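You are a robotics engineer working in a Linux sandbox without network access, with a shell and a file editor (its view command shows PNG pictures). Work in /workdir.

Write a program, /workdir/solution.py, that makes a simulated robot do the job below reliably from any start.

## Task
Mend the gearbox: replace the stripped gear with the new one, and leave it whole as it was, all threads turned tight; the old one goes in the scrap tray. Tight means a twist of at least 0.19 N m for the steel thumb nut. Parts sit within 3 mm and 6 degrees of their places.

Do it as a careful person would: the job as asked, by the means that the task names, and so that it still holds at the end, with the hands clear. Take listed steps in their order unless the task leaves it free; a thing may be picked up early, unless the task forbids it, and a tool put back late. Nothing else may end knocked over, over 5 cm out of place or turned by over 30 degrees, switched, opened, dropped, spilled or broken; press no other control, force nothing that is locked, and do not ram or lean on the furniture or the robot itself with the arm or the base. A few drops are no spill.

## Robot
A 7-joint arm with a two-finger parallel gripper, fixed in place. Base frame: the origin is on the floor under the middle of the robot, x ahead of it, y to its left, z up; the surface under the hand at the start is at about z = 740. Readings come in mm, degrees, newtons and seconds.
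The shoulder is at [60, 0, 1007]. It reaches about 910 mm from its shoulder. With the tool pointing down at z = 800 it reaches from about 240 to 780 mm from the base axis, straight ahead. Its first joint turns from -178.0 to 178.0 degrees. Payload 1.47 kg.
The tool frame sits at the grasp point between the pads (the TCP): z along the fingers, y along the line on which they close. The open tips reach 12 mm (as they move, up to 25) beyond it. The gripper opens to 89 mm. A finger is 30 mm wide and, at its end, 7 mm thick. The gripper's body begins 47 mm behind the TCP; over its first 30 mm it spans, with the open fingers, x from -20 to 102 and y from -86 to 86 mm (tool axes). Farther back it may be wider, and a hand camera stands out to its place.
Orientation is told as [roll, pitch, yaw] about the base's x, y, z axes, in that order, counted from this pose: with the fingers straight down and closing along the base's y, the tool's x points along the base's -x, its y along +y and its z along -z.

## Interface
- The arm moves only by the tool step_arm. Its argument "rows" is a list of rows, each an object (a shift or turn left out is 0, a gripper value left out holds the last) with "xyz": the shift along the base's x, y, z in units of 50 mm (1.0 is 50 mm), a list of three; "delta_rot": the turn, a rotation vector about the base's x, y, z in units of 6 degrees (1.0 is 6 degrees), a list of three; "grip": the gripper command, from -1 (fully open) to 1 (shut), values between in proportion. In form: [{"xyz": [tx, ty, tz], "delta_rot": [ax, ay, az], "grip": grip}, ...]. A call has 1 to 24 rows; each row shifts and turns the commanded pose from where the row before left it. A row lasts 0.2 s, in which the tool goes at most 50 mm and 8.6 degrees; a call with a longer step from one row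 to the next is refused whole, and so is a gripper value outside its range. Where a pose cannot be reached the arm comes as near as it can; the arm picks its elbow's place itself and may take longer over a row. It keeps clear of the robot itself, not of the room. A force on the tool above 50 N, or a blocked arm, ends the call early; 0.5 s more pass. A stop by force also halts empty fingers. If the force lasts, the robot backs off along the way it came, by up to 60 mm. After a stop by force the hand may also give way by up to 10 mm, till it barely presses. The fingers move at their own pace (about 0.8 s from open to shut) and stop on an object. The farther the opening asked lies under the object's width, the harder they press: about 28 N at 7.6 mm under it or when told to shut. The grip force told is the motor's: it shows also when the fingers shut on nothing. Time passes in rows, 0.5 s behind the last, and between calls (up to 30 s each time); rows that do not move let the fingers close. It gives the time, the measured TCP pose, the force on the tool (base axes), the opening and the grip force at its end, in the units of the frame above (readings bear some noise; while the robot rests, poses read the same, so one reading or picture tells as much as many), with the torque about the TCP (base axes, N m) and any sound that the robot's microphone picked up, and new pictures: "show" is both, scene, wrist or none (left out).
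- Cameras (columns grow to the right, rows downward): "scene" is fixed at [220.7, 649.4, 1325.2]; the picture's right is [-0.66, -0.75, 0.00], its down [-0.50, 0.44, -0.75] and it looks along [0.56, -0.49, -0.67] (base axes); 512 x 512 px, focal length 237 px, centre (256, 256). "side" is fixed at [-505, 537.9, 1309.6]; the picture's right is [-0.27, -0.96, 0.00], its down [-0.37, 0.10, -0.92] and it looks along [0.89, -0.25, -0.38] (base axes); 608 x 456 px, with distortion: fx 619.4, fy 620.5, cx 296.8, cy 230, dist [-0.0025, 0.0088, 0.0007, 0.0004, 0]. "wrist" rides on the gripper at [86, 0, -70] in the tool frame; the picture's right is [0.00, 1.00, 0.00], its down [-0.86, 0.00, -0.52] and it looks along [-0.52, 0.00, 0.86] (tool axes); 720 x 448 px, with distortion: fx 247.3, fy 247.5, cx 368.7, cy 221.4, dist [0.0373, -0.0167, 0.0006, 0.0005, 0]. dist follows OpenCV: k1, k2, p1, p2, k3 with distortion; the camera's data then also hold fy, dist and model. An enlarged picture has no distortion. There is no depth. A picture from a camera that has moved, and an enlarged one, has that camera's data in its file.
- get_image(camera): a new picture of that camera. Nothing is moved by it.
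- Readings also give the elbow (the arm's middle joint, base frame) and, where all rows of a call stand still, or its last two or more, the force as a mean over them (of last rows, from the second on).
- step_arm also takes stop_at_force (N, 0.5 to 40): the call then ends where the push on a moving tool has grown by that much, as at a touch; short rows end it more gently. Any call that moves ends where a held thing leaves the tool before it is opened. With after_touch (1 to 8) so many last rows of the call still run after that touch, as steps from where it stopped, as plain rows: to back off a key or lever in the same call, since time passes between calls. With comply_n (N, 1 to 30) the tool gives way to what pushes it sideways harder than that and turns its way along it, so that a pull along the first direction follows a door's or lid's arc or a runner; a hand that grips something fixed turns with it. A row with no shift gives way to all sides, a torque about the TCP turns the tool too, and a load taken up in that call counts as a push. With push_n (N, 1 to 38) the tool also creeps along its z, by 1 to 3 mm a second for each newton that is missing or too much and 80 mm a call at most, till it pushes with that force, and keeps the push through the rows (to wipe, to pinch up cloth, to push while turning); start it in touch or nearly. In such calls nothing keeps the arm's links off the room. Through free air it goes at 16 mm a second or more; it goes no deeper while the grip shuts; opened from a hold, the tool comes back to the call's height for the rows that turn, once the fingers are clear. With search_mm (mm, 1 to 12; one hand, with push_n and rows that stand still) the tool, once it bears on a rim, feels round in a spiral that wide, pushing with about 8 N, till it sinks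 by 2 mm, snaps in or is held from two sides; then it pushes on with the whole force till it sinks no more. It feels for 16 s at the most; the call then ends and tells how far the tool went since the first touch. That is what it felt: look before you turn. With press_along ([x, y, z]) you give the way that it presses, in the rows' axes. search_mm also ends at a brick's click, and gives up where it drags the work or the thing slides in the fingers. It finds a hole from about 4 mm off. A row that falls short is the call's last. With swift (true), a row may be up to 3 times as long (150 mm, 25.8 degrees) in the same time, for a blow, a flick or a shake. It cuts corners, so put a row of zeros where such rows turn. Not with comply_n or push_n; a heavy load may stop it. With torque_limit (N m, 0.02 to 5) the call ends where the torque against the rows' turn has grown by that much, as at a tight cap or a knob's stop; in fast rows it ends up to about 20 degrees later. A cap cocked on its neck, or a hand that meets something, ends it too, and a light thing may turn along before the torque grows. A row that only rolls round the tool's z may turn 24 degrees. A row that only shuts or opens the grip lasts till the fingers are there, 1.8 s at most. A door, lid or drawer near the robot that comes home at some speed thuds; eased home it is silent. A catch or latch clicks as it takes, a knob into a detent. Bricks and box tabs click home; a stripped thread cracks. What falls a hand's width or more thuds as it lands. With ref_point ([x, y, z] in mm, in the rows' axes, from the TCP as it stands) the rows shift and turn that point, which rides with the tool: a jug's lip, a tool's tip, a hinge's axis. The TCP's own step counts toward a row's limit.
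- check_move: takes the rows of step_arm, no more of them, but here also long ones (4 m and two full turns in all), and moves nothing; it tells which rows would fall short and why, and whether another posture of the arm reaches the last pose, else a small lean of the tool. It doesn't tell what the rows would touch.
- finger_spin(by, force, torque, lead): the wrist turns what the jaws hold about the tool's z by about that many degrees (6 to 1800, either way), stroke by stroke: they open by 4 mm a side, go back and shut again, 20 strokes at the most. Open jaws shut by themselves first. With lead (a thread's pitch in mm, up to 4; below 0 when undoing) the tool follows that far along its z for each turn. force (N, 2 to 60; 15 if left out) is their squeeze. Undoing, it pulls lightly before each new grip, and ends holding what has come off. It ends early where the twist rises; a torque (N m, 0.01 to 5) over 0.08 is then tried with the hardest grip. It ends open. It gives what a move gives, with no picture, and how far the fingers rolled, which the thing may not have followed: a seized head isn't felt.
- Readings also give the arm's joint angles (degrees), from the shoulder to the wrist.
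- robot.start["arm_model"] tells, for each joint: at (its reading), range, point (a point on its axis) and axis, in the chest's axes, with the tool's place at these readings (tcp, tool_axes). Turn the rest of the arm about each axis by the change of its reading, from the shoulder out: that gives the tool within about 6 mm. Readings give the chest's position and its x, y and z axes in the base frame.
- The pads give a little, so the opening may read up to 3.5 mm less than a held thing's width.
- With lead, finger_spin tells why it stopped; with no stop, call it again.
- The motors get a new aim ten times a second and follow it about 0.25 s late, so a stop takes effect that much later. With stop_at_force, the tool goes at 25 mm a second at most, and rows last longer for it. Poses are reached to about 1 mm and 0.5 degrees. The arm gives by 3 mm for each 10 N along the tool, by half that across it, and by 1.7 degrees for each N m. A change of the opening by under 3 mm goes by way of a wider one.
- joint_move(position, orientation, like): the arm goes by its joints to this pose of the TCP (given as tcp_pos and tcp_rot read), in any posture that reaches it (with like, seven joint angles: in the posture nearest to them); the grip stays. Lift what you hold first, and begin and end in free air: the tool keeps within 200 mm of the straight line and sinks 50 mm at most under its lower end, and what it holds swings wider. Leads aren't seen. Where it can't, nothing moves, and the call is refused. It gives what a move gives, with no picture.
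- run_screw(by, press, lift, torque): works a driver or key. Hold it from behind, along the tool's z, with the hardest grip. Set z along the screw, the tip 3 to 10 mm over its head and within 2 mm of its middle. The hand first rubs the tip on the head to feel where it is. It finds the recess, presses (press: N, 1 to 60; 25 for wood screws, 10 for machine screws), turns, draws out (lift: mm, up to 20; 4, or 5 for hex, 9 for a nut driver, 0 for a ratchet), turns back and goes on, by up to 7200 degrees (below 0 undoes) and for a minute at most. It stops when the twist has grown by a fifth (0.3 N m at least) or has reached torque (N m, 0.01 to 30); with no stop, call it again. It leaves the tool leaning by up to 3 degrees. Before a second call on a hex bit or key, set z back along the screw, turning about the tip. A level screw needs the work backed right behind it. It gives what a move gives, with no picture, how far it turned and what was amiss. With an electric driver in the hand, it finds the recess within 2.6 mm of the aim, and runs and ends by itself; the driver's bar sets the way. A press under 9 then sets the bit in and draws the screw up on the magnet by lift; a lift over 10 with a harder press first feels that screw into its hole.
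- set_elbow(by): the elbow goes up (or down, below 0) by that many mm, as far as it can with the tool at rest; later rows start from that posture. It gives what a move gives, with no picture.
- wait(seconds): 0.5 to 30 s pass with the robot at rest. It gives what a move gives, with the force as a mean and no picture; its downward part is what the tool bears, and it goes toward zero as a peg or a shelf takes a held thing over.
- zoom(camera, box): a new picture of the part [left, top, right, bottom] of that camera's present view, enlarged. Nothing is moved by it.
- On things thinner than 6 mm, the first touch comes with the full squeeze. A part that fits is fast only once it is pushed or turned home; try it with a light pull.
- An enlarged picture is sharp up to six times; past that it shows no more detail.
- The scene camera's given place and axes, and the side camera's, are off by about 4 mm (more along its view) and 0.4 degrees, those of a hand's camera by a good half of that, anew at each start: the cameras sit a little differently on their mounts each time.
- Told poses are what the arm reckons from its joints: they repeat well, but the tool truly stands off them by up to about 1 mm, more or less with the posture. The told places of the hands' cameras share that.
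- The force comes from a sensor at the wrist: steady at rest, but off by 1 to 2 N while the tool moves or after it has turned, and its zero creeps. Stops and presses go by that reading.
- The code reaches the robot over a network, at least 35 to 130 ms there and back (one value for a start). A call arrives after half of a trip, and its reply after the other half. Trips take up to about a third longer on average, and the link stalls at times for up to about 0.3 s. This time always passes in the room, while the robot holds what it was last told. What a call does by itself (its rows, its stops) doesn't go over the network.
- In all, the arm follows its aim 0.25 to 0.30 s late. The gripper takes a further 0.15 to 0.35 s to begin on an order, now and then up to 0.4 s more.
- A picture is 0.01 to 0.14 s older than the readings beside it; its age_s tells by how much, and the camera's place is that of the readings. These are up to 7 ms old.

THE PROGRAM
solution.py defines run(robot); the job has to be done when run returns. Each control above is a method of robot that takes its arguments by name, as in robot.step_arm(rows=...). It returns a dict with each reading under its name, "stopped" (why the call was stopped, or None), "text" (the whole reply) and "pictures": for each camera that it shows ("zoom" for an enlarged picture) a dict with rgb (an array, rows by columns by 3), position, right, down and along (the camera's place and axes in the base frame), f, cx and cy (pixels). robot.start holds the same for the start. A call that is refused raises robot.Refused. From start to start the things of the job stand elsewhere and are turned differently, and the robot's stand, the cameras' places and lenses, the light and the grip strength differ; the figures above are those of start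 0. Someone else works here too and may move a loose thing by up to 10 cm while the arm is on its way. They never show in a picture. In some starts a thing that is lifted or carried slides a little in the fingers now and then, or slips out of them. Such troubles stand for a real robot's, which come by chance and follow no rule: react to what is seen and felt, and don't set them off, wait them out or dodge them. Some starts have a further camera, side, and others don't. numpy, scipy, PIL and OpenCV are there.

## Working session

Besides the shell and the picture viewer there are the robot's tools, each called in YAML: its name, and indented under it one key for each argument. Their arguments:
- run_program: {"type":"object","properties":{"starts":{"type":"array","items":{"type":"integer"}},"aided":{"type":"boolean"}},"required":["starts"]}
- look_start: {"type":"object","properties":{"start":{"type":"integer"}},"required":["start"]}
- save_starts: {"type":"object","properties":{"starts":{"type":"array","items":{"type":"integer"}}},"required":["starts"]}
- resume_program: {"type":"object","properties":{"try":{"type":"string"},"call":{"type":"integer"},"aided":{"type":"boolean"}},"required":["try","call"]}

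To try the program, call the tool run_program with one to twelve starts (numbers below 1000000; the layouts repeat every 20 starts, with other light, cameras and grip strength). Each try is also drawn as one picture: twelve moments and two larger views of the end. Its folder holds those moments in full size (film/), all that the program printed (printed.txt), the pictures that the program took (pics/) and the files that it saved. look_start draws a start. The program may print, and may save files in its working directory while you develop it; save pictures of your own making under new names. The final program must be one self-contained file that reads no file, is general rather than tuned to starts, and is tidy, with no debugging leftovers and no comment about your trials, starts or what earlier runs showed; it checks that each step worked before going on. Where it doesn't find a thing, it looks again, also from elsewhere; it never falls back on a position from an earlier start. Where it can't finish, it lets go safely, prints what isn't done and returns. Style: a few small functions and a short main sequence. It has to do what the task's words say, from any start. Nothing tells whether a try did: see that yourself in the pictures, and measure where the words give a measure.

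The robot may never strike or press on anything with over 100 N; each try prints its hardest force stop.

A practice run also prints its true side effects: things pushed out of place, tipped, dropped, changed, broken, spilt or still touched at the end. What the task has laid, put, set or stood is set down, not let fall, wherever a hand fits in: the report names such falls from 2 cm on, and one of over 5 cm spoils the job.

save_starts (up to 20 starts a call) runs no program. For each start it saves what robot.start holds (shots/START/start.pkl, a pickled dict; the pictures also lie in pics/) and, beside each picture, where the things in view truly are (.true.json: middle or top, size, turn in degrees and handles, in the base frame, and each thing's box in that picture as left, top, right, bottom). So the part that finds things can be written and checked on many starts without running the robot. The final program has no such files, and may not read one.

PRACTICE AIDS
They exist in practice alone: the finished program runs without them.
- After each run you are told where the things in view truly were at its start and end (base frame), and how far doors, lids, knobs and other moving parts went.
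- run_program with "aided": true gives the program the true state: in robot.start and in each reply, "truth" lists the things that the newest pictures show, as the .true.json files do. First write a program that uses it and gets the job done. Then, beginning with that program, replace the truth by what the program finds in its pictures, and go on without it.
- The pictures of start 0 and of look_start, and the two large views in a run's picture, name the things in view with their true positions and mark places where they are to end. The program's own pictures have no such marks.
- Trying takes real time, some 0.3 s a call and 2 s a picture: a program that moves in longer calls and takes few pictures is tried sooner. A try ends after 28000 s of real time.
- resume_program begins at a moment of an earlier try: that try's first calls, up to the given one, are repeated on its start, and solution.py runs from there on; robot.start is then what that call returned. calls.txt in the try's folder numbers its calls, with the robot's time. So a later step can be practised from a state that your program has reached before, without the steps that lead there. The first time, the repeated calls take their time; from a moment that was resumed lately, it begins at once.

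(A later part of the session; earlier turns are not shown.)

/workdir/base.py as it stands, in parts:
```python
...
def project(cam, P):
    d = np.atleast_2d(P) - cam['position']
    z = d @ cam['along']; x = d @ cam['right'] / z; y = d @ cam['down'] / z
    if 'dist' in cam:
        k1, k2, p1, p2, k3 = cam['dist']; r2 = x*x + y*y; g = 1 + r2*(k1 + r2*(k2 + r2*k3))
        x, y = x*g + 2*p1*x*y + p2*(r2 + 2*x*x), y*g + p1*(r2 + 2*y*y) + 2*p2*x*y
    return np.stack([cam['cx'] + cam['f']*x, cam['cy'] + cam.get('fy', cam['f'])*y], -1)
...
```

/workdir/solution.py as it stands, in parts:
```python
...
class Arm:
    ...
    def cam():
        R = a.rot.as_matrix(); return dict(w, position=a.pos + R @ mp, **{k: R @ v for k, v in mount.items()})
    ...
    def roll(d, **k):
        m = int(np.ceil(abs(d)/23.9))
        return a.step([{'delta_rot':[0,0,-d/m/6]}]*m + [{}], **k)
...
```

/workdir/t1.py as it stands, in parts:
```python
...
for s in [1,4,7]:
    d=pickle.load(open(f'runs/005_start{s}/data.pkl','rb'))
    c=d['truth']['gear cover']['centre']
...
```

View /workdir/my/m.png

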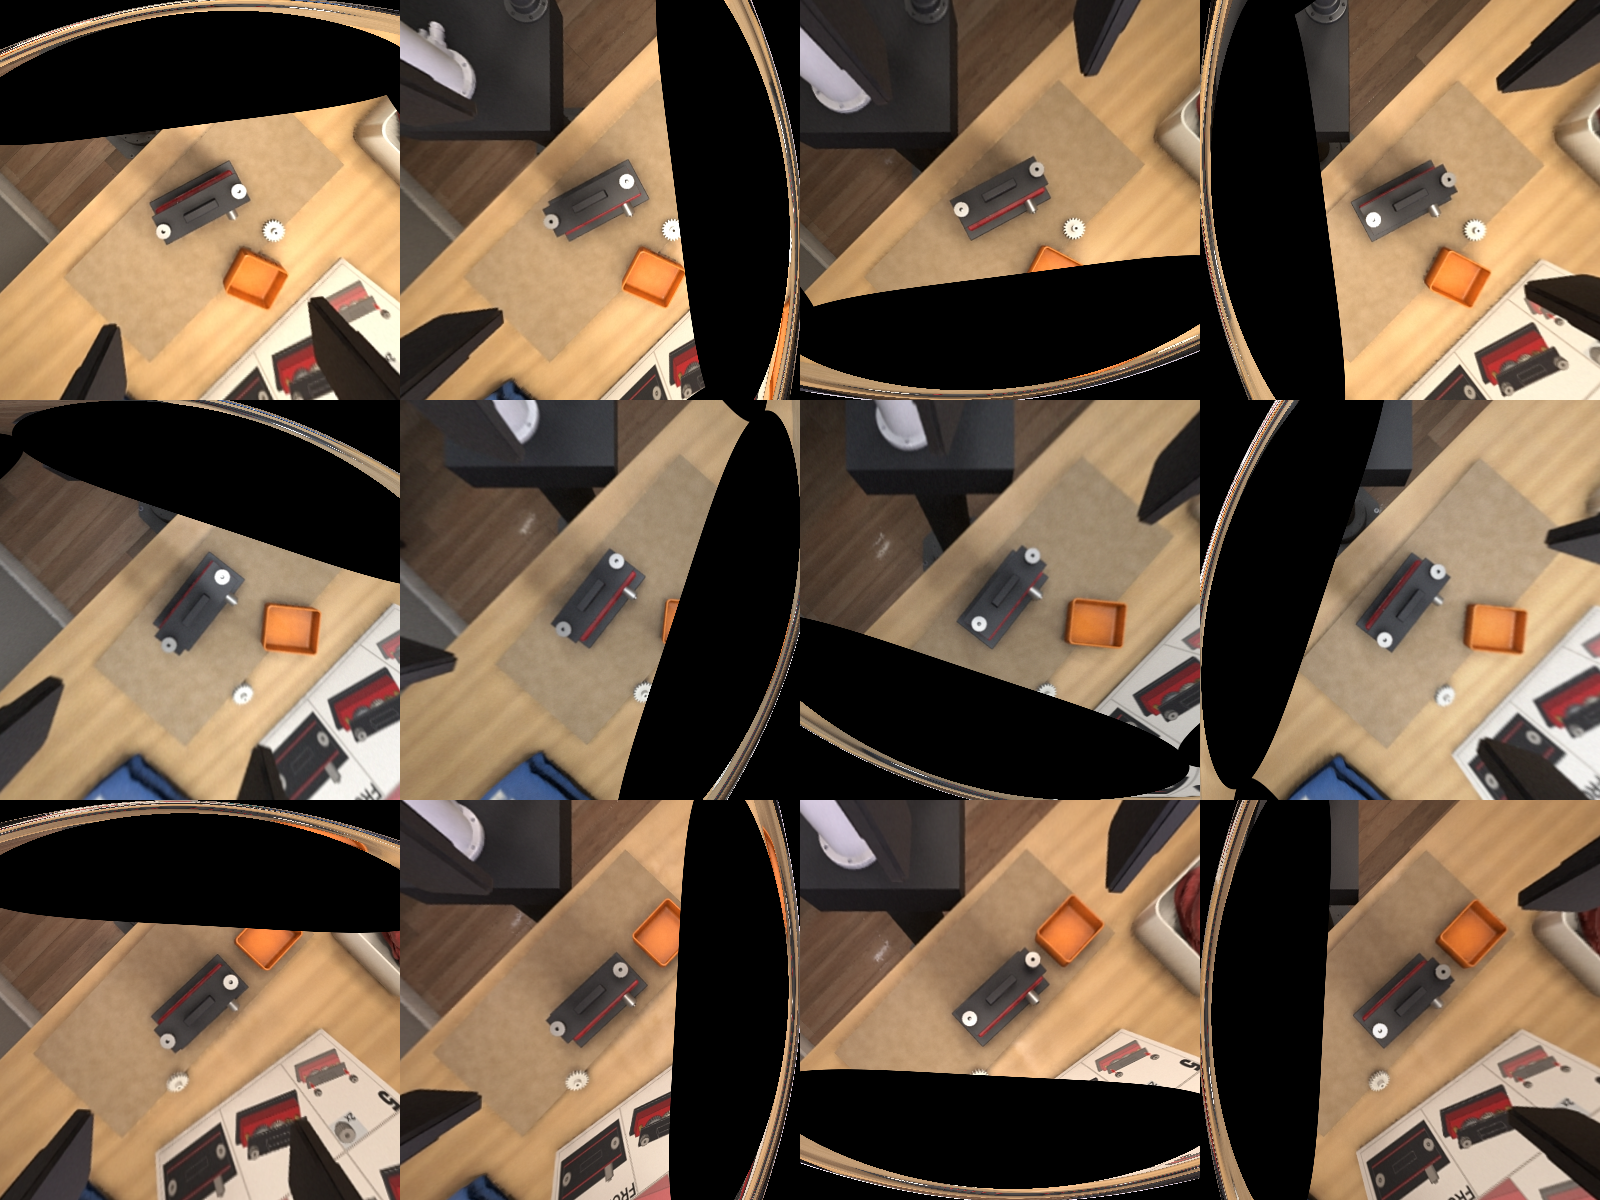

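View /workdir/my/m2.png

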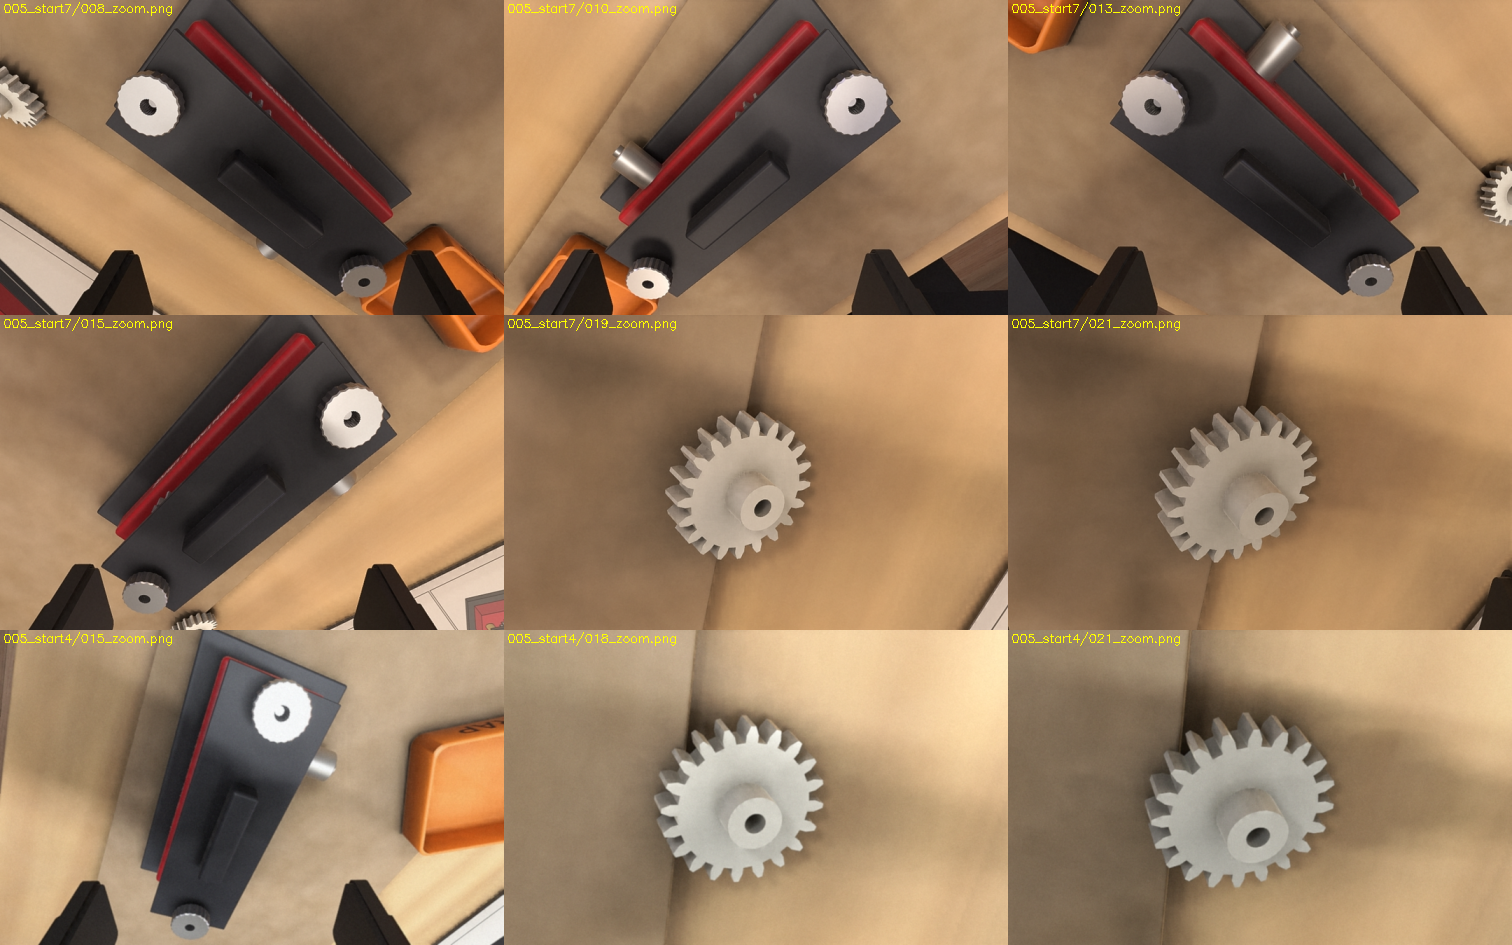

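```bash
cd /workdir; cat > vis.py <<'E'
import numpy as np, cv2, json
from scipy.spatial.transform import Rotation as Rot
from scipy.optimize import least_squares
from scipy.ndimage import map_coordinates
from base import project
def load(f):
    c = json.load(open(f.replace('.png', '.json'))); c = {k: (np.array(v, float) if isinstance(v, list) else v) for k, v in c.items()}
    c['rgb'] = cv2.imread(f)[..., ::-1].copy(); return c
def rect(cam, c, half, res, R=np.eye(3)):
    g = np.arange(-half, half, res); X, Y = np.meshgrid(g, -g)
    P = np.stack([X, Y, 0*X], -1).reshape(-1, 3) @ R.T + c
    uv = project(cam, P).reshape(*X.shape, 2).astype(np.float32)
    return cv2.remap(cam['rgb'], uv[..., 0], uv[..., 1], cv2.INTER_CUBIC)
def onplane(cam, u, v, z):
    d = cam['along'] + (u - cam['cx'])/cam['f']*cam['right'] + (v - cam['cy'])/cam.get('fy',cam['f'])*cam['down']
    return cam['position'] + d*(z - cam['position'][2])/d[2]
E
cat > t2.py <<'E'
from vis import *
import pickle
c=load('runs/002_start9/pics/004_zoom.png'); p=onplane(c,426,245,824); print(p)
a=rect(c,p,15,0.05)
d=pickle.load(open('runs/005_start3/data.pkl','rb')); c=d['gear'][0][1]; print({k:v for k,v in c.items() if k!='rgb'})
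g=cv2.GaussianBlur(c['rgb'].mean(2),(0,0),5)-cv2.GaussianBlur(c['rgb'].mean(2),(0,0),12); v,u=np.unravel_index(g.argmin(),g.shape)
p=onplane(c,u,v,768); print(p)
b=rect(c,p,25,25/300); b2=rect(c,p-[0,0,10],25,25/300)
for im,s,rs in((a,20,[3,12]),(b,12,[2.5,7]),(b2,12,[17.5,21.5])):
    for r in rs: cv2.ellipse(im,(300,300),(int(r*s),)*2,0,-30,30,(255,0,0),1);cv2.ellipse(im,(300,300),(int(r*s),)*2,0,150,290,(255,0,0),1)
cv2.imwrite('my/m.png',np.hstack([a,b,b2])[...,::-1])
E
python3 t2.py
```

```text
[364.95737621  38.53237972 824.        ]
{'position': array([468.2, 198.3, 949.7]), 'right': array([ 0.6911,  0.7227, -0.0042]), 'down': array([ 0.619 , -0.5888,  0.5196]), 'along': array([ 0.3731, -0.3618, -0.8544]), 'f': 947.5, 'cx': 355.2, 'cy': 367.2, 'age_s': 0.116}
[529.21142574 142.30407406 768.        ]
```

View /workdir/my/m.png

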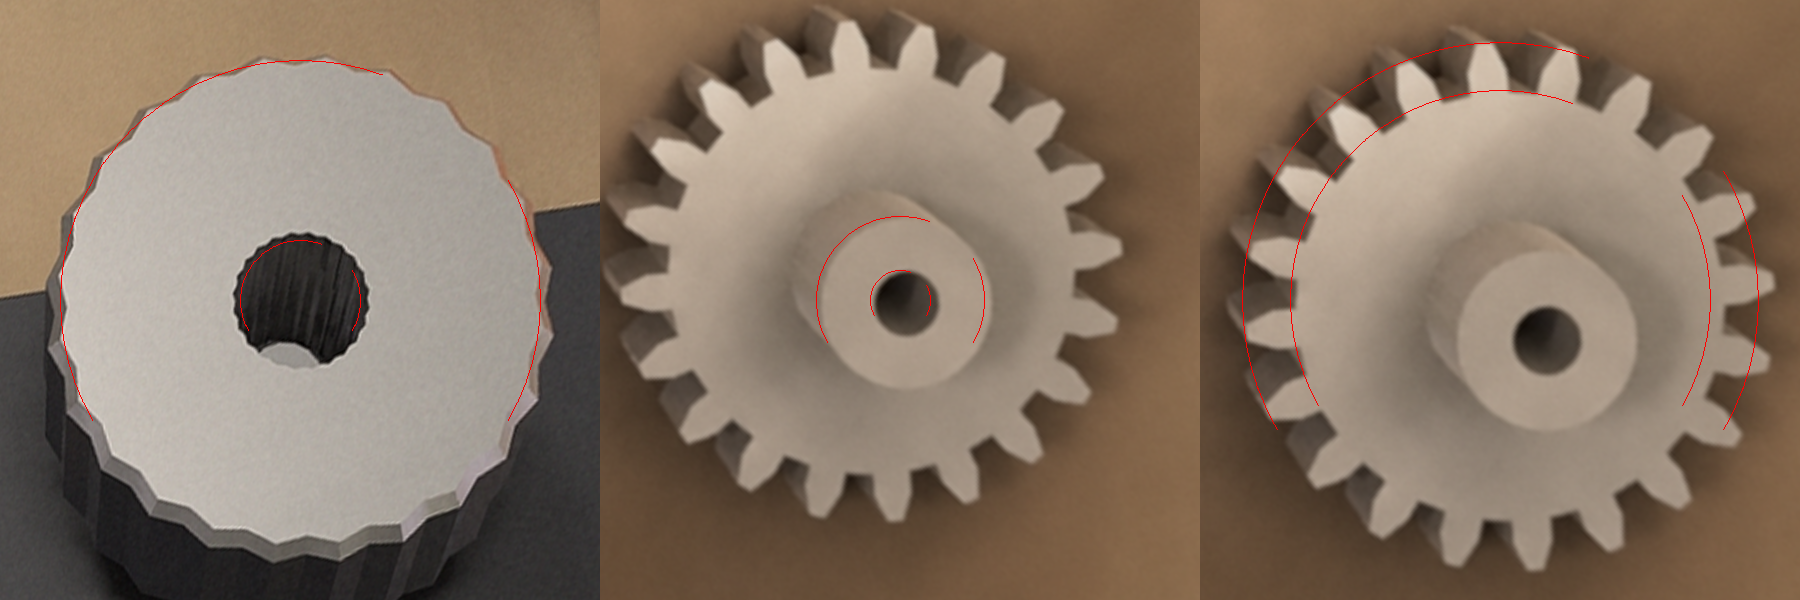

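```bash
cd /workdir; mkdir -p src; cat > src/a_geom.py <<'E'
"""Replace the stripped gear of the gearbox.

The thumb nuts and the cover are taken off and parked on the mat, the old gear is laid in the scrap tray, the new one
is meshed in, and cover and nuts go back on. Parts are located by fitting their outlines to the hand camera's pictures.
Lengths are in mm, angles in degrees. A part's frame lies in the middle of its underside, with z up.
"""
from collections import namedtuple

import cv2
import numpy as np
from scipy.optimize import least_squares
from scipy.spatial.transform import Rotation

UP = np.array([0.0, 0.0, 1.0])


class Failed(Exception):
    """A step did not work."""


# ---------------------------------------------------------------- geometry

class Pose:
    """A rigid placement; `a @ b` chains poses or maps points."""

    def __init__(self, p=(0, 0, 0), R=np.eye(3)):
        self.p, self.R = np.array(p, float), np.array(R, float)

    def __matmul__(self, other):
        if isinstance(other, Pose):
            return Pose(self @ other.p, self.R @ other.R)
        return np.asarray(other, float) @ self.R.T + self.p

    def inv(self):
        return Pose(-self.p @ self.R, self.R.T)

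    def moved(self, shift, turn=(0, 0, 0)):
        """Shifted along, and turned about its own origin round, the base axes."""
        return Pose(self.p + shift, rotation(turn) @ self.R)

    def at_height(self, z):
        return Pose([*self.p[:2], z], self.R)

    @property
    def yaw(self):
        return bearing(self.R[:, 0])

    @property
    def tilt(self):
        return np.degrees(np.arccos(np.clip(self.R[2, 2], -1, 1)))


def rotation(vector):
    return Rotation.from_rotvec(np.array(vector, float), degrees=True).as_matrix()


def turn_between(a, b):
    return Rotation.from_matrix(b.R @ a.R.T).as_rotvec(degrees=True)


def upright(p, yaw=0.0):
    return Pose(p, rotation(UP * yaw))


def wrap(angle, period=360):
    return (angle + period / 2) % period - period / 2


def bearing(v):
    return np.degrees(np.arctan2(v[1], v[0]))


def polar(radius, angle, z=0.0):
    a = np.radians(angle)
    return np.stack(np.broadcast_arrays(radius * np.cos(a), radius * np.sin(a), z), -1).astype(float)


def apart(a, b):
    """Level distance between two points."""
    return np.hypot(a[0] - b[0], a[1] - b[1])


# An outline is an array of short straight edges, each given by its two ends.

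def polygon(corners, step):
    edges = []
    for a, b in zip(corners, np.roll(corners, -1, 0)):
        line = np.linspace(a, b, max(1, round(np.linalg.norm(b - a) / step)) + 1)
        edges += zip(line, line[1:])
    return np.array(edges)


def circle(radius, z, count=24):
    return polygon(polar(radius, np.arange(count) * 360 / count, z), np.inf)


def rectangle(length, width, z, step):
    return polygon(np.array([[1, 1, 1], [-1, 1, 1], [-1, -1, 1], [1, -1, 1]]) * [length / 2, width / 2, z], step)


def toothed(count, profile, z, step):
    """A wheel's rim from the (radius, angle) corners of one tooth."""
    return polygon(np.array([polar(r, a + i * 360 / count, z) for i in range(count) for r, a in profile]), step)


def gear_rim(count):
    flank = [(count + rise, np.degrees(half / (count + rise))) for rise, half in TOOTH]
    return toothed(count, [(r, -a) for r, a in flank] + flank[::-1], DISC_TOP, 2.5)

TOOTH = [(-2.5, 1.45), (-0.8, 1.55), (1.6, 0.55)]
DISC_TOP = 7.0
E
cat > src/c_vision.py <<'E'
# ---------------------------------------------------------------- seeing

def camera_pose(picture):
    return Pose(picture["position"], np.column_stack([picture[k] for k in ("right", "down", "along")]))


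def pixels(picture, camera, points):
    """Where points show in a picture; those behind the camera or far aside land outside of it."""
    x, y, z = np.moveaxis(camera.inv() @ points, -1, 0)
    x, y = x / np.maximum(z, 1), y / np.maximum(z, 1)
    k1, k2, p1, p2, k3 = picture.get("dist", np.zeros(5))
    r2 = np.minimum(x * x + y * y, 3.2)
    gain = 1 + r2 * (k1 + r2 * (k2 + r2 * k3))
    x, y = x * gain + 2 * p1 * x * y + p2 * (r2 + 2 * x * x), y * gain + 2 * p2 * x * y + p1 * (r2 + 2 * y * y)
    return np.stack([picture["cx"] + picture["f"] * x, picture["cy"] + picture.get("fy", picture["f"]) * y], -1)


class TopView:
    """A picture redrawn on a level square round `centre`: columns run along x, rows along y, `res` mm apart."""

    def __init__(self, picture, camera, centre, half, res):
        self.eye, self.res, self.corner = camera.p, res, np.array(centre, float) - [half, half, 0]
        ticks = np.arange(0, 2 * half, res)
        self.grid = self.corner + np.stack([*np.meshgrid(ticks, ticks), np.zeros((len(ticks),) * 2)], -1)
        uv = np.clip(pixels(picture, camera, self.grid), -9, 9999).astype(np.float32)
        rgb = picture["rgb"].astype(np.float32)
        self.seen = cv2.remap(picture.get("free", np.ones(rgb.shape[:2], np.uint8)), uv, None, cv2.INTER_NEAREST)
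        self.log = np.log(cv2.remap(rgb, uv, None, cv2.INTER_LINEAR, borderMode=cv2.BORDER_REPLICATE) + 15)

    def project(self, points):
        rays = points - self.eye
        return (self.eye - self.corner + rays * (self.corner[2] - self.eye[2]) / rays[..., 2:])[..., :2] / self.res

    def trace(self, edges):
        """The middles and unit normals of edges as they show here."""
        ends = self.project(edges)
        normal = (ends[:, 1] - ends[:, 0])[:, ::-1] * [1, -1]
        return ends.mean(1), normal / (np.linalg.norm(normal, axis=1, keepdims=True) + 1e-9)

    def gradients(self, blur):
        """Per pixel: the colour gradient's direction at double angle (two values) and its squared size."""
        smooth = cv2.GaussianBlur(self.log, (0, 0), blur)
        gy, gx = np.gradient(smooth * blur, axis=(0, 1))
        field = np.stack([gx * gx - gy * gy, 2 * gx * gy, gx * gx + gy * gy], -1).sum(2)
        return field * cv2.erode(self.seen, np.ones((5, 5), np.uint8))[..., None]

    def directions(self, blur):
        """Edge directions, weighted alike for all but the faintest edges."""
        field = self.gradients(blur)
        return field[..., :2] / (field[..., 2:] + FAINT ** 2)

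FAINT = 0.03

def sample(image, uv):
    return cv2.remap(image, np.clip(uv, -9, 9999).astype(np.float32), None, cv2.INTER_LINEAR)


def doubled(normal):
    return np.stack([normal[:, 0] ** 2 - normal[:, 1] ** 2, 2 * normal[:, 0] * normal[:, 1]], -1).astype(np.float32)


def search(view, outline, guesses, reach, blur=1.5, field=None):
    """Slide each guessed pose up to `reach` along the level; return the one that fits best and its score (0..1)."""
    n = int(reach / view.res)
    pad = 2 * n + 1
    field = view.directions(blur) if field is None else field
    a, b = (np.pad(field[..., k], pad) for k in (0, 1))
    best = None, -np.inf
    for pose in guesses:
        uv, normal = view.trace(pose @ outline)
        starts = np.clip(np.rint(uv).astype(int) + pad - n, 0, len(a) - pad)
        score = np.zeros((pad, pad), np.float32)
        for (u, v), (c, s) in zip(starts, doubled(normal) / len(uv)):
            score += c * a[v:v + pad, u:u + pad] + s * b[v:v + pad, u:u + pad]
        if score.max() > best[1]:
            v, u = np.unravel_index(score.argmax(), score.shape)
            scale = view.res * (view.eye - (pose @ outline).mean((0, 1)))[2] / (view.eye - view.corner)[2]
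            best = pose.moved([(u - n) * scale, (v - n) * scale, 0]), score.max()
    return best


def nearest_edges(view, field, edges, reach):
    """For each outline edge: its normal, and the place and weight of the best picture edge within `reach` pixels."""
    uv, normal = view.trace(edges)
    steps = np.arange(-reach, reach + 0.1, 0.5)
    values = sample(field, uv[:, None] + steps[:, None] * normal[:, None])
    strength = np.sqrt(np.maximum(0, (values[..., :2] * doubled(normal)[:, None]).sum(-1)))
    peaks = (strength[:, 1:-1] >= strength[:, 2:]) & (strength[:, 1:-1] > strength[:, :-2])
    merit = peaks * np.sqrt(strength[:, 1:-1]) * np.exp(-(steps[1:-1] / reach) ** 2)
    rows, k = np.arange(len(uv)), merit.argmax(1) + 1
    left, top, right = (strength[rows, k + i] for i in (-1, 0, 1))
    offset = steps[k] + 0.25 * np.clip((right - left) / np.maximum(2 * top - left - right, 1e-6), -1, 1)
    return normal, uv + offset[:, None] * normal, peaks.any(1) * top ** 2 / (top ** 2 + FAINT ** 2)


def refine(views, outline, pose, slack, reaches=(6, 4, 3, 2, 2, 2)):
    """Fit a pose to the edges in the views. `slack` tells how freely it may shift (x, y, z) and turn (x, y, z)."""
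    fields = [view.gradients(1.0) for view in views]
    slack, x = np.array(slack, float), np.zeros(6)

    def placed(x):
        return pose.moved(x[:3] * slack[:3], x[3:] * slack[3:])

    def misses(x, targets):
        edges = placed(x) @ outline
        return np.concatenate([((v.trace(edges)[0] - t[1]) * t[0]).sum(1) for v, t in zip(views, targets)])

    for reach in reaches:
        targets = [nearest_edges(v, f, placed(x) @ outline, reach) for v, f in zip(views, fields)]
        miss = misses(x, targets)
        slope = np.column_stack([(misses(x + d, targets) - miss) / 0.01 for d in np.eye(6) * 0.01])
        step = np.zeros(6)
        for _ in range(5):
            weight = np.concatenate([t[2] for t in targets]) / (1 + ((miss + slope @ step) * 3 / reach) ** 2) ** 2
            step = np.linalg.solve(slope.T * weight @ slope + np.eye(6), -slope.T * weight @ miss - x)
        x += step
    return placed(x), np.mean([agreement(view, placed(x) @ outline).mean() for view in views])


def agreement(view, edges):
    """For each outline edge, how well the picture bears it out (up to 1)."""
    uv, normal = view.trace(edges)
    return (sample(view.directions(1.0), uv[None])[0] * doubled(normal)).sum(1)
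E
cat > dev.py <<'E'
import pickle, json, glob, time
for f in ['a_geom','b_parts','c_vision','d_find']:
    try: src=open(f'/workdir/src/{f}.py').read()
    except FileNotFoundError: continue
    exec(compile(src,f,'exec'))
np.set_printoptions(precision=2,suppress=True,linewidth=160)
def load(f):
    c = json.load(open(f.replace('.png', '.json'))); c = {k: (np.array(v, float) if isinstance(v, list) else v) for k, v in c.items()}
    c['rgb'] = cv2.imread(f)[..., ::-1].copy(); return c
def draw(view, *outs, size=400):
    im=np.clip(np.exp(view.log)-15,0,255).astype(np.uint8)[...,::-1]*np.maximum(view.seen[...,None],0); k=size/len(im)
    im=cv2.resize(im,(size,size),interpolation=cv2.INTER_CUBIC if k>1 else cv2.INTER_AREA)
    for o in outs:
        for a,b in (view.project(o)+.5)*k-.5: cv2.circle(im,tuple(int(x) for x in np.rint((a+b)/2)),0,(0,255,0),1)
    return im
def sheet(ims,n,f='my/m.png'):
    ims=list(ims)
    while len(ims)%n: ims.append(np.zeros_like(ims[0]))
    cv2.imwrite(f,np.vstack([np.hstack(ims[i:i+n]) for i in range(0,len(ims),n)]))
S5=[0,1,2,3,4,5,6,7,8,13,17,19]
def data(s): return pickle.load(open(f'runs/005_start{s}/data.pkl','rb'))
E
cat > t3.py <<'E'
from dev import *
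NUTC=np.concatenate([circle(11.8,14,40),circle(3.3,14,16)])
NUT=np.concatenate([toothed(24,[(12,0),(11.55,7.5)],14,0.8),circle(3.3,14,32)])
ims=[];cal={}
for s in S5:
    d=data(s); t=d['truth']['gear cover']; box=upright([*t['centre'][:2],810],t['yaw'])
    obs=[];t0=time.time();sc=[];dz=[]
    for st,pic in d['cal']:
        cam=camera_pose(pic)
        for k,x in enumerate((-69,69)):
            g=box@Pose([x,0,0]); v=TopView(pic,cam,g.p+UP*14,24,0.2)
            p,q=search(v,NUTC,[g],9,2)
            p,q=refine([v],NUTC,p,[2,2,3,0,0,0])
            p,q=search(v,NUT,[p.moved([0,0,0],UP*a) for a in np.arange(0,15,1.5)],0.6,1)
            p,q=refine([v],NUT,p,[2,2,3,0,0,3],(3,2,2,2)); sc.append(q); dz.append(p.p[2]-810)
            obs.append((cam,k,cam.inv()@(p@(UP*14))))
            if s in(4,7) and len(ims)<12: ims.append(draw(v,p@NUT,size=300))
    st,pic=d['cal'][0]; tool=Pose(st['tcp_pos'],Rotation.from_euler('xyz',st['tcp_rot'],degrees=True).as_matrix()); M=tool.inv()@camera_pose(pic)
    def res(x):
        fix=Pose(M.R.T@[x[0],x[1],0],rotation(x[2:5])); r=[]
        for cam,k,l in obs:
            c=cam@fix; ray=c.R@l; P=c.p+ray*(x[9]-c.p[2])/ray[2]; r+=list((P[:2]-x[5+2*k:7+2*k])/0.15)
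        return np.r_[r,x[:2]/2.5,x[2:5]/0.25]
    o=least_squares(res,np.r_[np.zeros(5),(box@[-69,0,0])[:2],(box@[69,0,0])[:2],824]); x=o.x
    cal[s]=Pose(M.R.T@[x[0],x[1],824-x[9]],rotation(x[2:5])).__dict__
    print(s,x[:5],'z %.2f'%x[9],'len %.2f'%np.linalg.norm(x[5:7]-x[7:9]),'c',(x[5:7]+x[7:9])/2-box.p[:2],'rms %.2f'%(o.fun[:16].std()*.15),'sc %.2f'%min(sc),'dz',np.round(np.array(dz)-x[9]+824,1),'%.1fs'%(time.time()-t0))
sheet(ims,6); pickle.dump(cal,open('my/cal.pkl','wb'))
E
python3 t3.py
```

```text
0 [ 0.34 -0.72 -0.21  0.03  0.03] z 824.96 len 133.46 c [-0.16  0.85] rms 0.12 sc 0.62 dz [ 1.9 -3.5 -0.5 -2.6  0.9  1.9 -2.   2.3] 0.4s
1 [ 0.39  0.19 -0.3   0.01  0.01] z 825.66 len 133.36 c [ 0.18 -0.45] rms 0.11 sc 0.64 dz [ 1.1 -4.   0.7 -2.2 -4.3  1.4 -4.6  1.1] 0.4s
2 [ 0.   -0.62 -0.01  0.19  0.13] z 826.08 len 139.69 c [ 0.58 -0.21] rms 0.08 sc 0.63 dz [-0.1  1.9  1.8  1.5  1.2 -0.7  2.2  0. ] 0.4s
3 [ 6.04 -2.16 -0.31 -0.21 -0.09] z 829.56 len 133.26 c [-0.49  0.1 ] rms 0.37 sc 0.38 dz [-5.6 -2.6 -4.5 -3.9 -3.  -6.4 -3.4 -3.7] 0.4s
4 [2.08 0.76 0.06 0.26 0.15] z 829.91 len 132.43 c [0.2  0.05] rms 0.19 sc 0.52 dz [-3.3 -4.3 -5.6 -3.8 -4.7 -4.8 -3.9 -5.8] 0.4s
5 [ 0.83  0.8  -0.19  0.29  0.16] z 824.98 len 131.82 c [-0.01 -0.57] rms 0.12 sc 0.65 dz [ 1.  -4.  -4.2 -4.2 -4.8  1.1 -4.6  1. ] 0.4s
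6 [ 2.08  2.66 -0.34 -0.01 -0.07] z 830.06 len 130.30 c [-0.09  0.74] rms 0.20 sc 0.67 dz [-7.4 -5.3 -8.  -8.  -7.8 -2.9 -7.8 -9. ] 0.4s
7 [-0.05  0.26  0.27 -0.   -0.01] z 823.40 len 138.58 c [-0.17 -0.13] rms 0.15 sc 0.66 dz [1.1 0.8 1.8 0.8 0.8 0.3 1.3 0.3] 0.4s
8 [ 1.1   0.   -0.68 -0.17 -0.08] z 826.75 len 135.41 c [0.32 0.5 ] rms 0.26 sc 0.61 dz [ 1.6 -2.8 -3.8 -2.5 -3.1 -5.8 -2.4 -1.4] 0.4s
13 [ 0.6  -1.31 -0.78  0.06  0.08] z 829.55 len 132.36 c [-0.25  0.95] rms 0.21 sc 0.46 dz [-4.7 -5.  -6.7 -6.2 -5.7 -0.8 -6.1 -1.2] 0.4s
17 [ 0.33  0.09 -0.1   0.04  0.03] z 826.57 len 135.75 c [ 0.33 -0.52] rms 0.20 sc 0.55 dz [ 0.2 -1.1 -1.4 -2.5 -1.3 -1.  -2.2  3.9] 0.4s
19 [ 5.06  0.57 -0.29  0.15  0.09] z 833.04 len 127.93 c [-0.33  0.13] rms 0.28 sc 0.42 dz [-4.8 -9.  -6.6 -8.4 -8.9 -3.5 -8.2 -8.9] 0.4s
```

View /workdir/my/m.png

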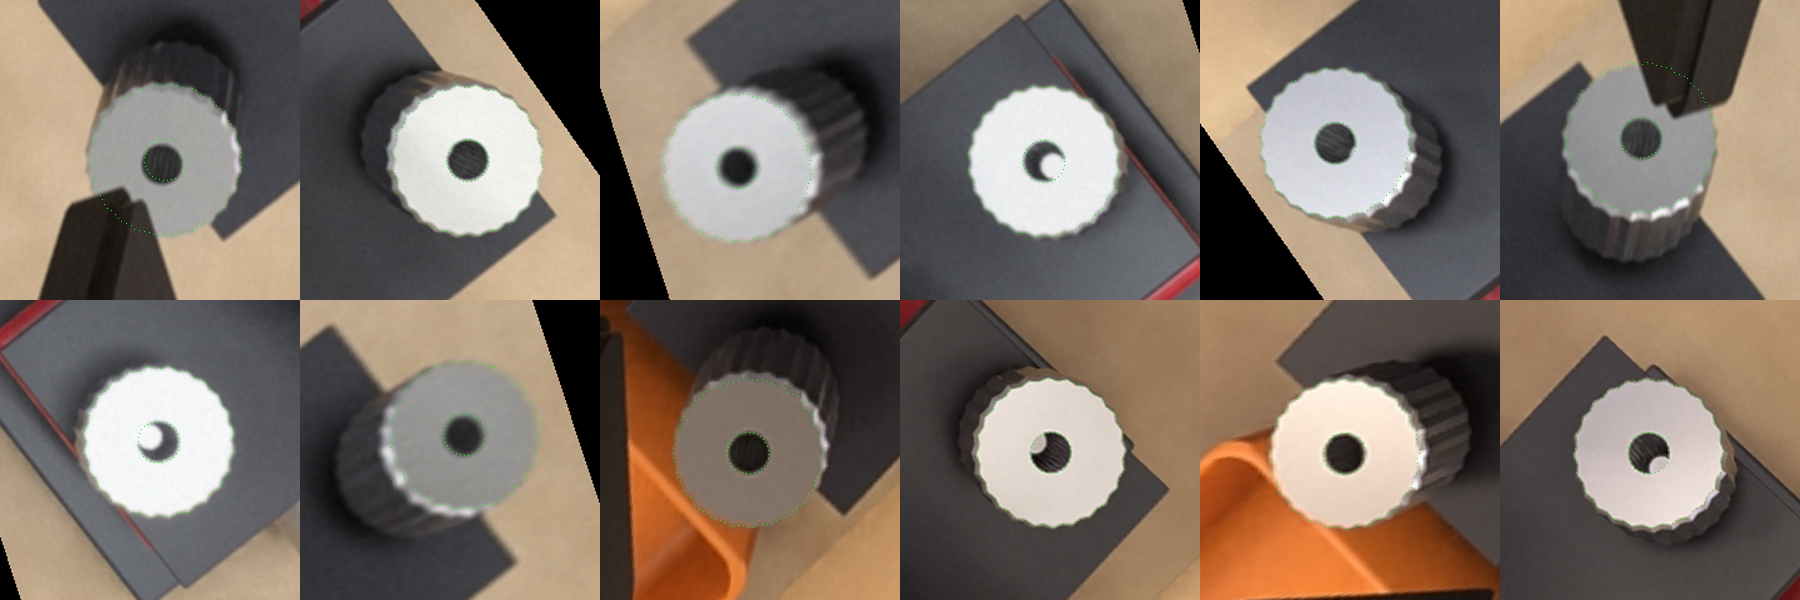

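```bash
cd /workdir; python3 - <<'E'
s=open('t3.py').read()
s=s.replace("""            p,q=search(v,NUT,[p.moved([0,0,0],UP*a) for a in np.arange(0,15,1.5)],0.6,1)
            p,q=refine([v],NUT,p,[2,2,3,0,0,3],(3,2,2,2));""","""            p,q=refine([v],circle(3.3,14,32),p,[2,2,0,0,0,0],(3,2,2,2));""")
s=s.replace("np.r_[r,x[:2]/2.5","np.r_[r,(np.linalg.norm(x[5:7]-x[7:9])-138)/0.02,x[:2]/2.5")
s=s.replace("'dz',np.round(np.array(dz)-x[9]+824,1),","")
open('t3.py','w').write(s)
E
python3 t3.py; cat > t4.py <<'E'
from dev import *
import dev
cal={k:Pose(**v) for k,v in pickle.load(open('my/cal.pkl','rb')).items()}
def gear(): return np.concatenate([gear_rim(20),circle(7,17,24),circle(2.6,17,20)])
views=[]
for s in S5:
    d=data(s); t=d['truth']['new gear']
    g=upright(np.array(t['centre'])-[0,0,8.3],t['yaw'])
    vs=[TopView(pic,camera_pose(pic)@cal[s],g.p+UP*10,40,0.2) for st,pic in d['gear']]
    G=gear(); t0=time.time()
    p,q=search(vs[1],circle(2.6,17,20),[g],12,2)
    top=p@(UP*17); ray=(top-vs[1].eye)/(top-vs[1].eye)[2]
    gs=[Pose(top+ray*dz,rotation(polar(ti,a)))@upright(-17*UP,y) for dz in(0,) for ti,n in((0,1),(8,6),(16,12),(24,16),(32,20)) for a in np.arange(n)*360/n for y in range(0,18,3)]
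    p,q=search(vs[1],G,gs,0,2.5)
    p,q2=refine(vs,G,p,[3,3,5,5,5,5])
    p1,_=refine(vs[1:],G,p,[3,3,5,5,5,5])
    print(s,'%.2f %.2f'%(q,q2),p@(UP*8.5)-t['centre'],'z %.1f'%p.p[2],'tilt %.1f'%p.tilt,t['tilt'],'yaw %.1f'%wrap(p.yaw-t['yaw'],18),'single',p1.p-p.p,'%.1f'%p1.tilt,'%.1fs'%(time.time()-t0))
    views.append((vs,p))
sheet([draw(vs[1],p@G,size=450) for vs,p in views[3:9]],3)
def total():
    G=gear(); return np.mean([refine(vs,G,p,[3,3,5,5,5,5],(3,2,2))[1] for vs,p in views[:8:2]])
for h in (6.5,7,7.5,8):
    dev.DISC_TOP=h; G=gear(); r=[refine(vs,G,p,[3,3,5,5,5,5]) for vs,p in views]; print(h,np.mean([x[1] for x in r]),np.median([x[0].tilt for x in r]))
E
python3 t4.py
```

```text
0 [-2.44  0.2  -0.22 -0.27 -0.16] z 820.80 len 138.00 c [-0.08  0.82] rms 0.22 sc 0.63 0.3s
1 [-2.09 -0.26 -0.14  0.15  0.1 ] z 821.31 len 138.00 c [ 0.16 -0.53] rms 0.11 sc 0.75 0.3s
2 [ 1.59 -0.67  0.23  0.23  0.16] z 827.19 len 138.00 c [ 0.57 -0.17] rms 0.13 sc 0.76 0.3s
3 [ 4.12 -3.14  0.03  0.1   0.12] z 824.93 len 138.00 c [-0.56 -0.02] rms 0.38 sc 0.23 0.3s
4 [-0.62  1.38  0.38  0.07  0.02] z 824.41 len 138.00 c [0.23 0.14] rms 0.16 sc 0.74 0.3s
5 [-2.32  0.93  0.17  0.24  0.12] z 818.23 len 138.00 c [ 0.05 -0.72] rms 0.14 sc 0.66 0.3s
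6 [-2.62  2.82 -0.23 -0.01 -0.07] z 822.76 len 138.00 c [-0.12  0.73] rms 0.14 sc 0.91 0.3s
7 [ 0.8  -0.12  0.5   0.14  0.08] z 823.46 len 138.00 c [-0.17 -0.18] rms 0.19 sc 0.86 0.3s
8 [-0.38  0.37 -0.63 -0.26 -0.14] z 824.08 len 138.00 c [0.31 0.49] rms 0.26 sc 0.43 0.3s
13 [-2.64 -1.73 -0.61  0.19  0.16] z 823.97 len 138.00 c [-0.25  0.98] rms 0.20 sc 0.38 0.3s
17 [-1.24 -0.39 -0.2   0.22  0.14] z 824.81 len 138.00 c [ 0.33 -0.6 ] rms 0.19 sc 0.89 0.3s
19 [-0.54  0.25  0.03  0.32  0.2 ] z 823.13 len 138.00 c [-0.27  0.08] rms 0.48 sc 0.10 0.3s
0 0.62 0.87 [0.37 0.88 1.93] z 752.4 tilt 1.9 0 yaw -8.3 single [-0.69  0.97  1.57] 0.4 0.4s
1 0.52 0.90 [-0.02 -0.57  1.69] z 752.2 tilt 1.6 0 yaw 8.9 single [-1.07  0.07  1.3 ] 0.3 0.4s
2 0.63 0.91 [-0.03  0.48  2.09] z 741.6 tilt 1.3 0 yaw 8.6 single [-0.52  0.2   0.74] 0.2 0.4s
3 0.66 0.91 [-0.22  0.03  2.91] z 753.4 tilt 1.6 0 yaw 8.3 single [ 0.06 -0.44 -0.55] 1.9 0.4s
4 0.90 0.86 [0.37 1.02 0.79] z 747.7 tilt 16.7 17 yaw 7.5 single [ 0.36 -0.59 -0.78] 17.8 0.4s
5 0.58 0.85 [ 0.15 -0.26  2.17] z 752.7 tilt 1.8 0 yaw -8.9 single [-1.2   0.51  1.76] 0.4 0.4s
6 0.75 0.95 [-0.99  0.75  2.36] z 741.9 tilt 2.1 0 yaw 8.9 single [ 0.06 -0.06 -0.15] 2.1 0.4s
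7 0.39 0.33 [-0.78  0.35  1.95] z 752.9 tilt 34.1 30 yaw 7.1 single [ 0.34 -0.25 -0.32] 33.9 0.4s
8 0.66 0.89 [-0.11  0.17  2.03] z 752.5 tilt 1.6 0 yaw 8.9 single [-0.79  0.76  1.39] 0.1 0.4s
13 0.54 0.87 [-0.11 -0.09  1.08] z 751.6 tilt 2.3 0 yaw 8.5 single [-1.56  0.87  2.18] 0.6 0.4s
17 0.56 0.83 [ 1.01 -1.41 -0.78] z 749.7 tilt 3.1 0 yaw -8.8 single [-2.09  1.39  3.18] 2.5 0.4s
19 0.59 0.88 [0.51 0.4  2.07] z 752.6 tilt 1.9 0 yaw -9.0 single [-0.89  0.54  1.47] 0.3 0.4s
6.5 0.7881928 2.761493186083883
7 0.839572 1.8776852900941416
7.5 0.8738046 1.2635506548103894
8 0.9165952 0.5861417302455154
```

View /workdir/my/m.png

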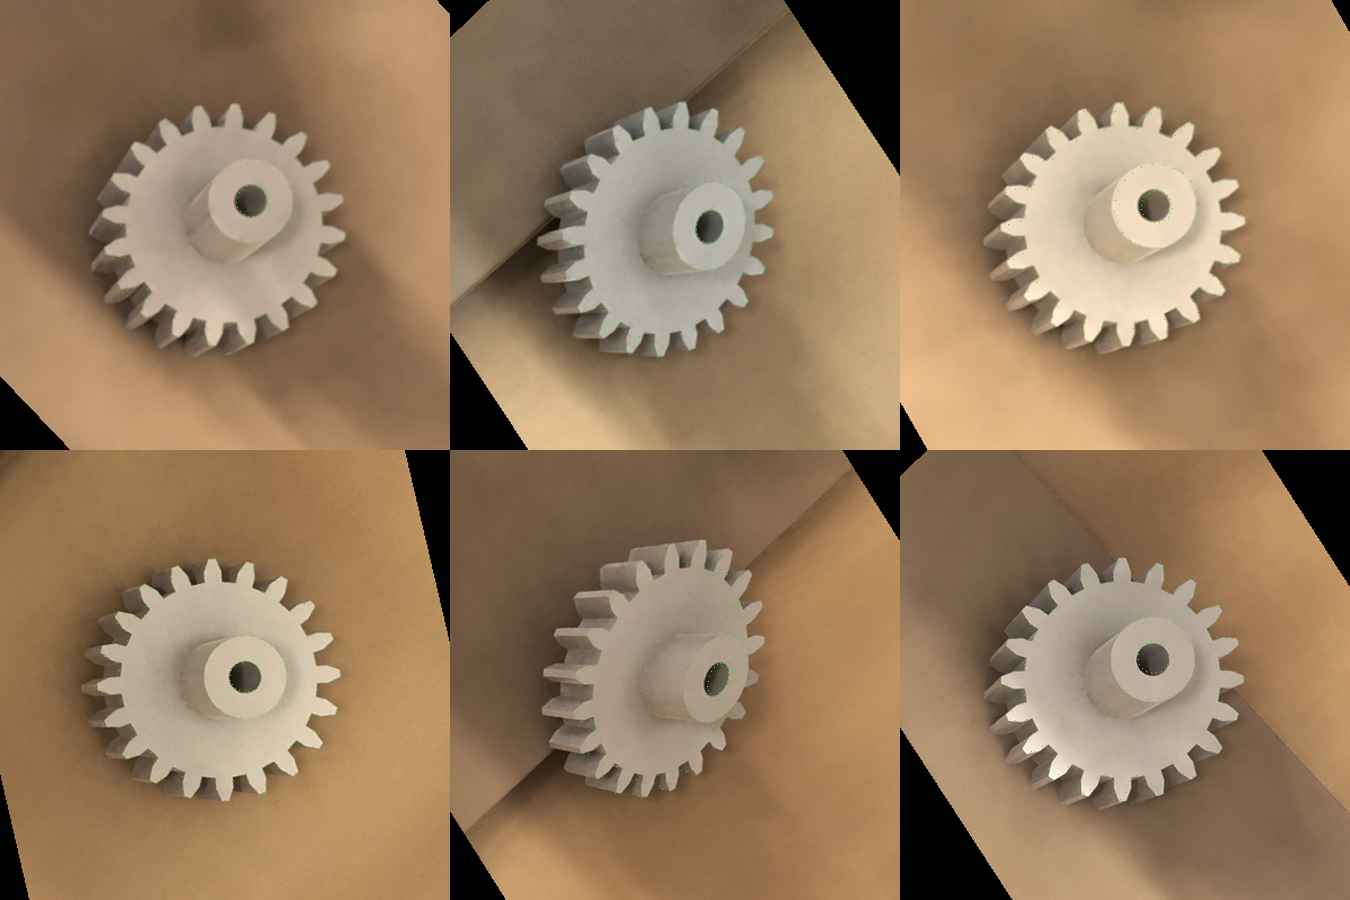

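```bash
cd /workdir; sed -i 's/^DISC_TOP = 7.0/DISC_TOP = 8.0/' src/a_geom.py; python3 - <<'E'
s=open('t4.py').read()
s=s[:s.index('sheet(')]
s=s.replace("    print(s,","    0 and print(s,")
s+='''
good=[v for s,v in zip(S5,views) if s in (0,1,2,4,5,6,8,13)]
def model(y):
    dev.TOOTH=[(y[0],y[1]),(y[2],y[3]),(y[4],y[5])]; dev.DISC_TOP=y[6]
    flank = [(20 + rise, np.degrees(half / (20 + rise))) for rise, half in dev.TOOTH]
    rim=toothed(20, [(r, -a) for r, a in flank] + flank[::-1], y[6], 99); m=rim.mean(1)
    return np.concatenate([np.stack([rim[:,0],m],1),np.stack([m,rim[:,1]],1),circle(y[7],17,24),circle(y[8],17,20)])
y=np.array([-2.5,1.45,-0.8,1.55,1.6,0.55,8,7,2.6]); P=[p for v,p in good]
for it in range(4):
    G=model(y); T=[[nearest_edges(v,v.gradients(1),p@G,2.5) for v in vs] for (vs,_),p in zip(good,P)]
    def res(x):
        G=model(x[:9]); r=[]
        for i,((vs,_),p) in enumerate(zip(good,P)):
            e=p.moved(x[9+6*i:12+6*i],x[12+6*i:15+6*i])@G
            for v,t in zip(vs,T[i]): r.append(((v.trace(e)[0]-t[1])*t[0]).sum(1)*t[2])
        return np.concatenate(r+[(x[:9]-y)*1])
    o=least_squares(res,np.r_[y,np.zeros(6*len(P))],loss='cauchy',f_scale=.5,max_nfev=8); y=o.x[:9]
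    P=[p.moved(o.x[9+6*i:12+6*i],o.x[12+6*i:15+6*i]) for i,p in enumerate(P)]
print(y,np.median(abs(o.fun)),[round(p.p[2],1) for p in P],[round(p.tilt,1) for p in P])
G=model(y)
for (vs,_),p in zip(good,P):
    print([(refine([v],G,p,[3,3,5,5,5,5])[0].p-p.p) for v in vs])
'''
open('t4b.py','w').write(s)
E
python3 t4b.py | sed 's/np.float64//g'
```

```text
[-2.32  1.59 -0.5   1.62  1.84  0.66  7.98  7.09  2.69] 0.32485109127692735 [(751.3), (750.8), (740.3), (747.7), (751.5), (739.8), (751.4), (750.2)] [(0.3), (0.3), (0.4), (17.6), (0.6), (0.2), (0.2), (1.0)]
[array([-0.47, -0.02,  0.72]), array([-0.12,  0.23,  0.32])]
[array([-0.12,  0.05,  0.25]), array([-0.17, -0.03,  0.21])]
[array([ 0.19,  0.01, -0.39]), array([ 0.18, -0.2 , -0.32])]
[array([ 0.33, -0.36, -0.98]), array([ 0.92, -0.37, -1.32])]
[array([-0.12,  0.49,  0.68]), array([-0.38,  0.1 ,  0.49])]
[array([ 0.07,  0.01, -0.19]), array([ 0.21, -0.03, -0.31])]
[array([ 0.03, -0.27, -0.37]), array([ 0.12,  0.05, -0.08])]
[array([-0.35,  0.37,  0.97]), array([-0.85,  0.33,  1.11])]
```

```bash
cd /workdir; python3 - <<'E'
s=open('src/c_vision.py').read()
s=s.replace("self.log = np.log(cv2.remap(rgb, uv, None, cv2.INTER_LINEAR, borderMode=cv2.BORDER_REPLICATE) + 15)","self.rgb = cv2.remap(rgb, uv, None, cv2.INTER_LINEAR, borderMode=cv2.BORDER_REPLICATE)")
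s=s.replace("""        smooth = cv2.GaussianBlur(self.log, (0, 0), blur)
        gy, gx = np.gradient(smooth * blur, axis=(0, 1))
""","""        smooth, level = (cv2.GaussianBlur(self.rgb, (0, 0), sigma) for sigma in (blur, 10))
        gy, gx = np.gradient(smooth, axis=(0, 1)) / (level + 15) * blur
""")
open('src/c_vision.py','w').write(s)
s=open('dev.py').read().replace("np.exp(view.log)-15","view.rgb"); open('dev.py','w').write(s)
E
python3 t3.py | cut -c1-100 | head -4; python3 t4b.py | sed 's/np.float64//g'
```

```text
0 [-1.81 -0.41  0.06 -0.06 -0.04] z 820.59 len 138.00 c [-0.16  0.88] rms 0.19 sc 0.76 0.4s
1 [-2.35 -0.34 -0.26  0.17  0.11] z 821.60 len 138.00 c [ 0.15 -0.44] rms 0.10 sc 0.61 0.4s
2 [ 1.15 -0.32  0.02  0.1   0.07] z 827.46 len 138.00 c [ 0.59 -0.23] rms 0.11 sc 0.76 0.4s
3 [ 4.43 -2.41  0.14 -0.15 -0.05] z 825.02 len 138.00 c [-0.53  0.15] rms 0.14 sc 0.74 0.4s
[-2.3   1.57 -0.44  1.6   1.86  0.65  7.97  7.1   2.72] 0.26523951927524125 [(752.0), (750.2), (739.5), (746.2), (751.1), (739.5), (751.2), (749.9)] [(0.4), (0.5), (0.1), (17.1), (0.7), (0.5), (0.1), (0.7)]
[array([ 0.13, -0.25, -0.58]), array([ 0.49, -0.4 , -0.8 ])]
[array([-0.17,  0.06,  0.36]), array([-0.43, -0.04,  0.53])]
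[array([ 0.01, -0.  , -0.02]), array([-0.15,  0.07,  0.22])]
[array([-0.01, -0.25, -0.24]), array([ 0.26, -0.01, -0.32])]
[array([0.03, 0.39, 0.3 ]), array([-0.29,  0.06,  0.36])]
[array([ 0.02,  0.02, -0.03]), array([ 0.12, -0.03, -0.2 ])]
[array([ 0.17, -0.3 , -0.66]), array([ 0.2 , -0.  , -0.21])]
[array([-0.13,  0.2 ,  0.39]), array([-0.58,  0.17,  0.75])]
```

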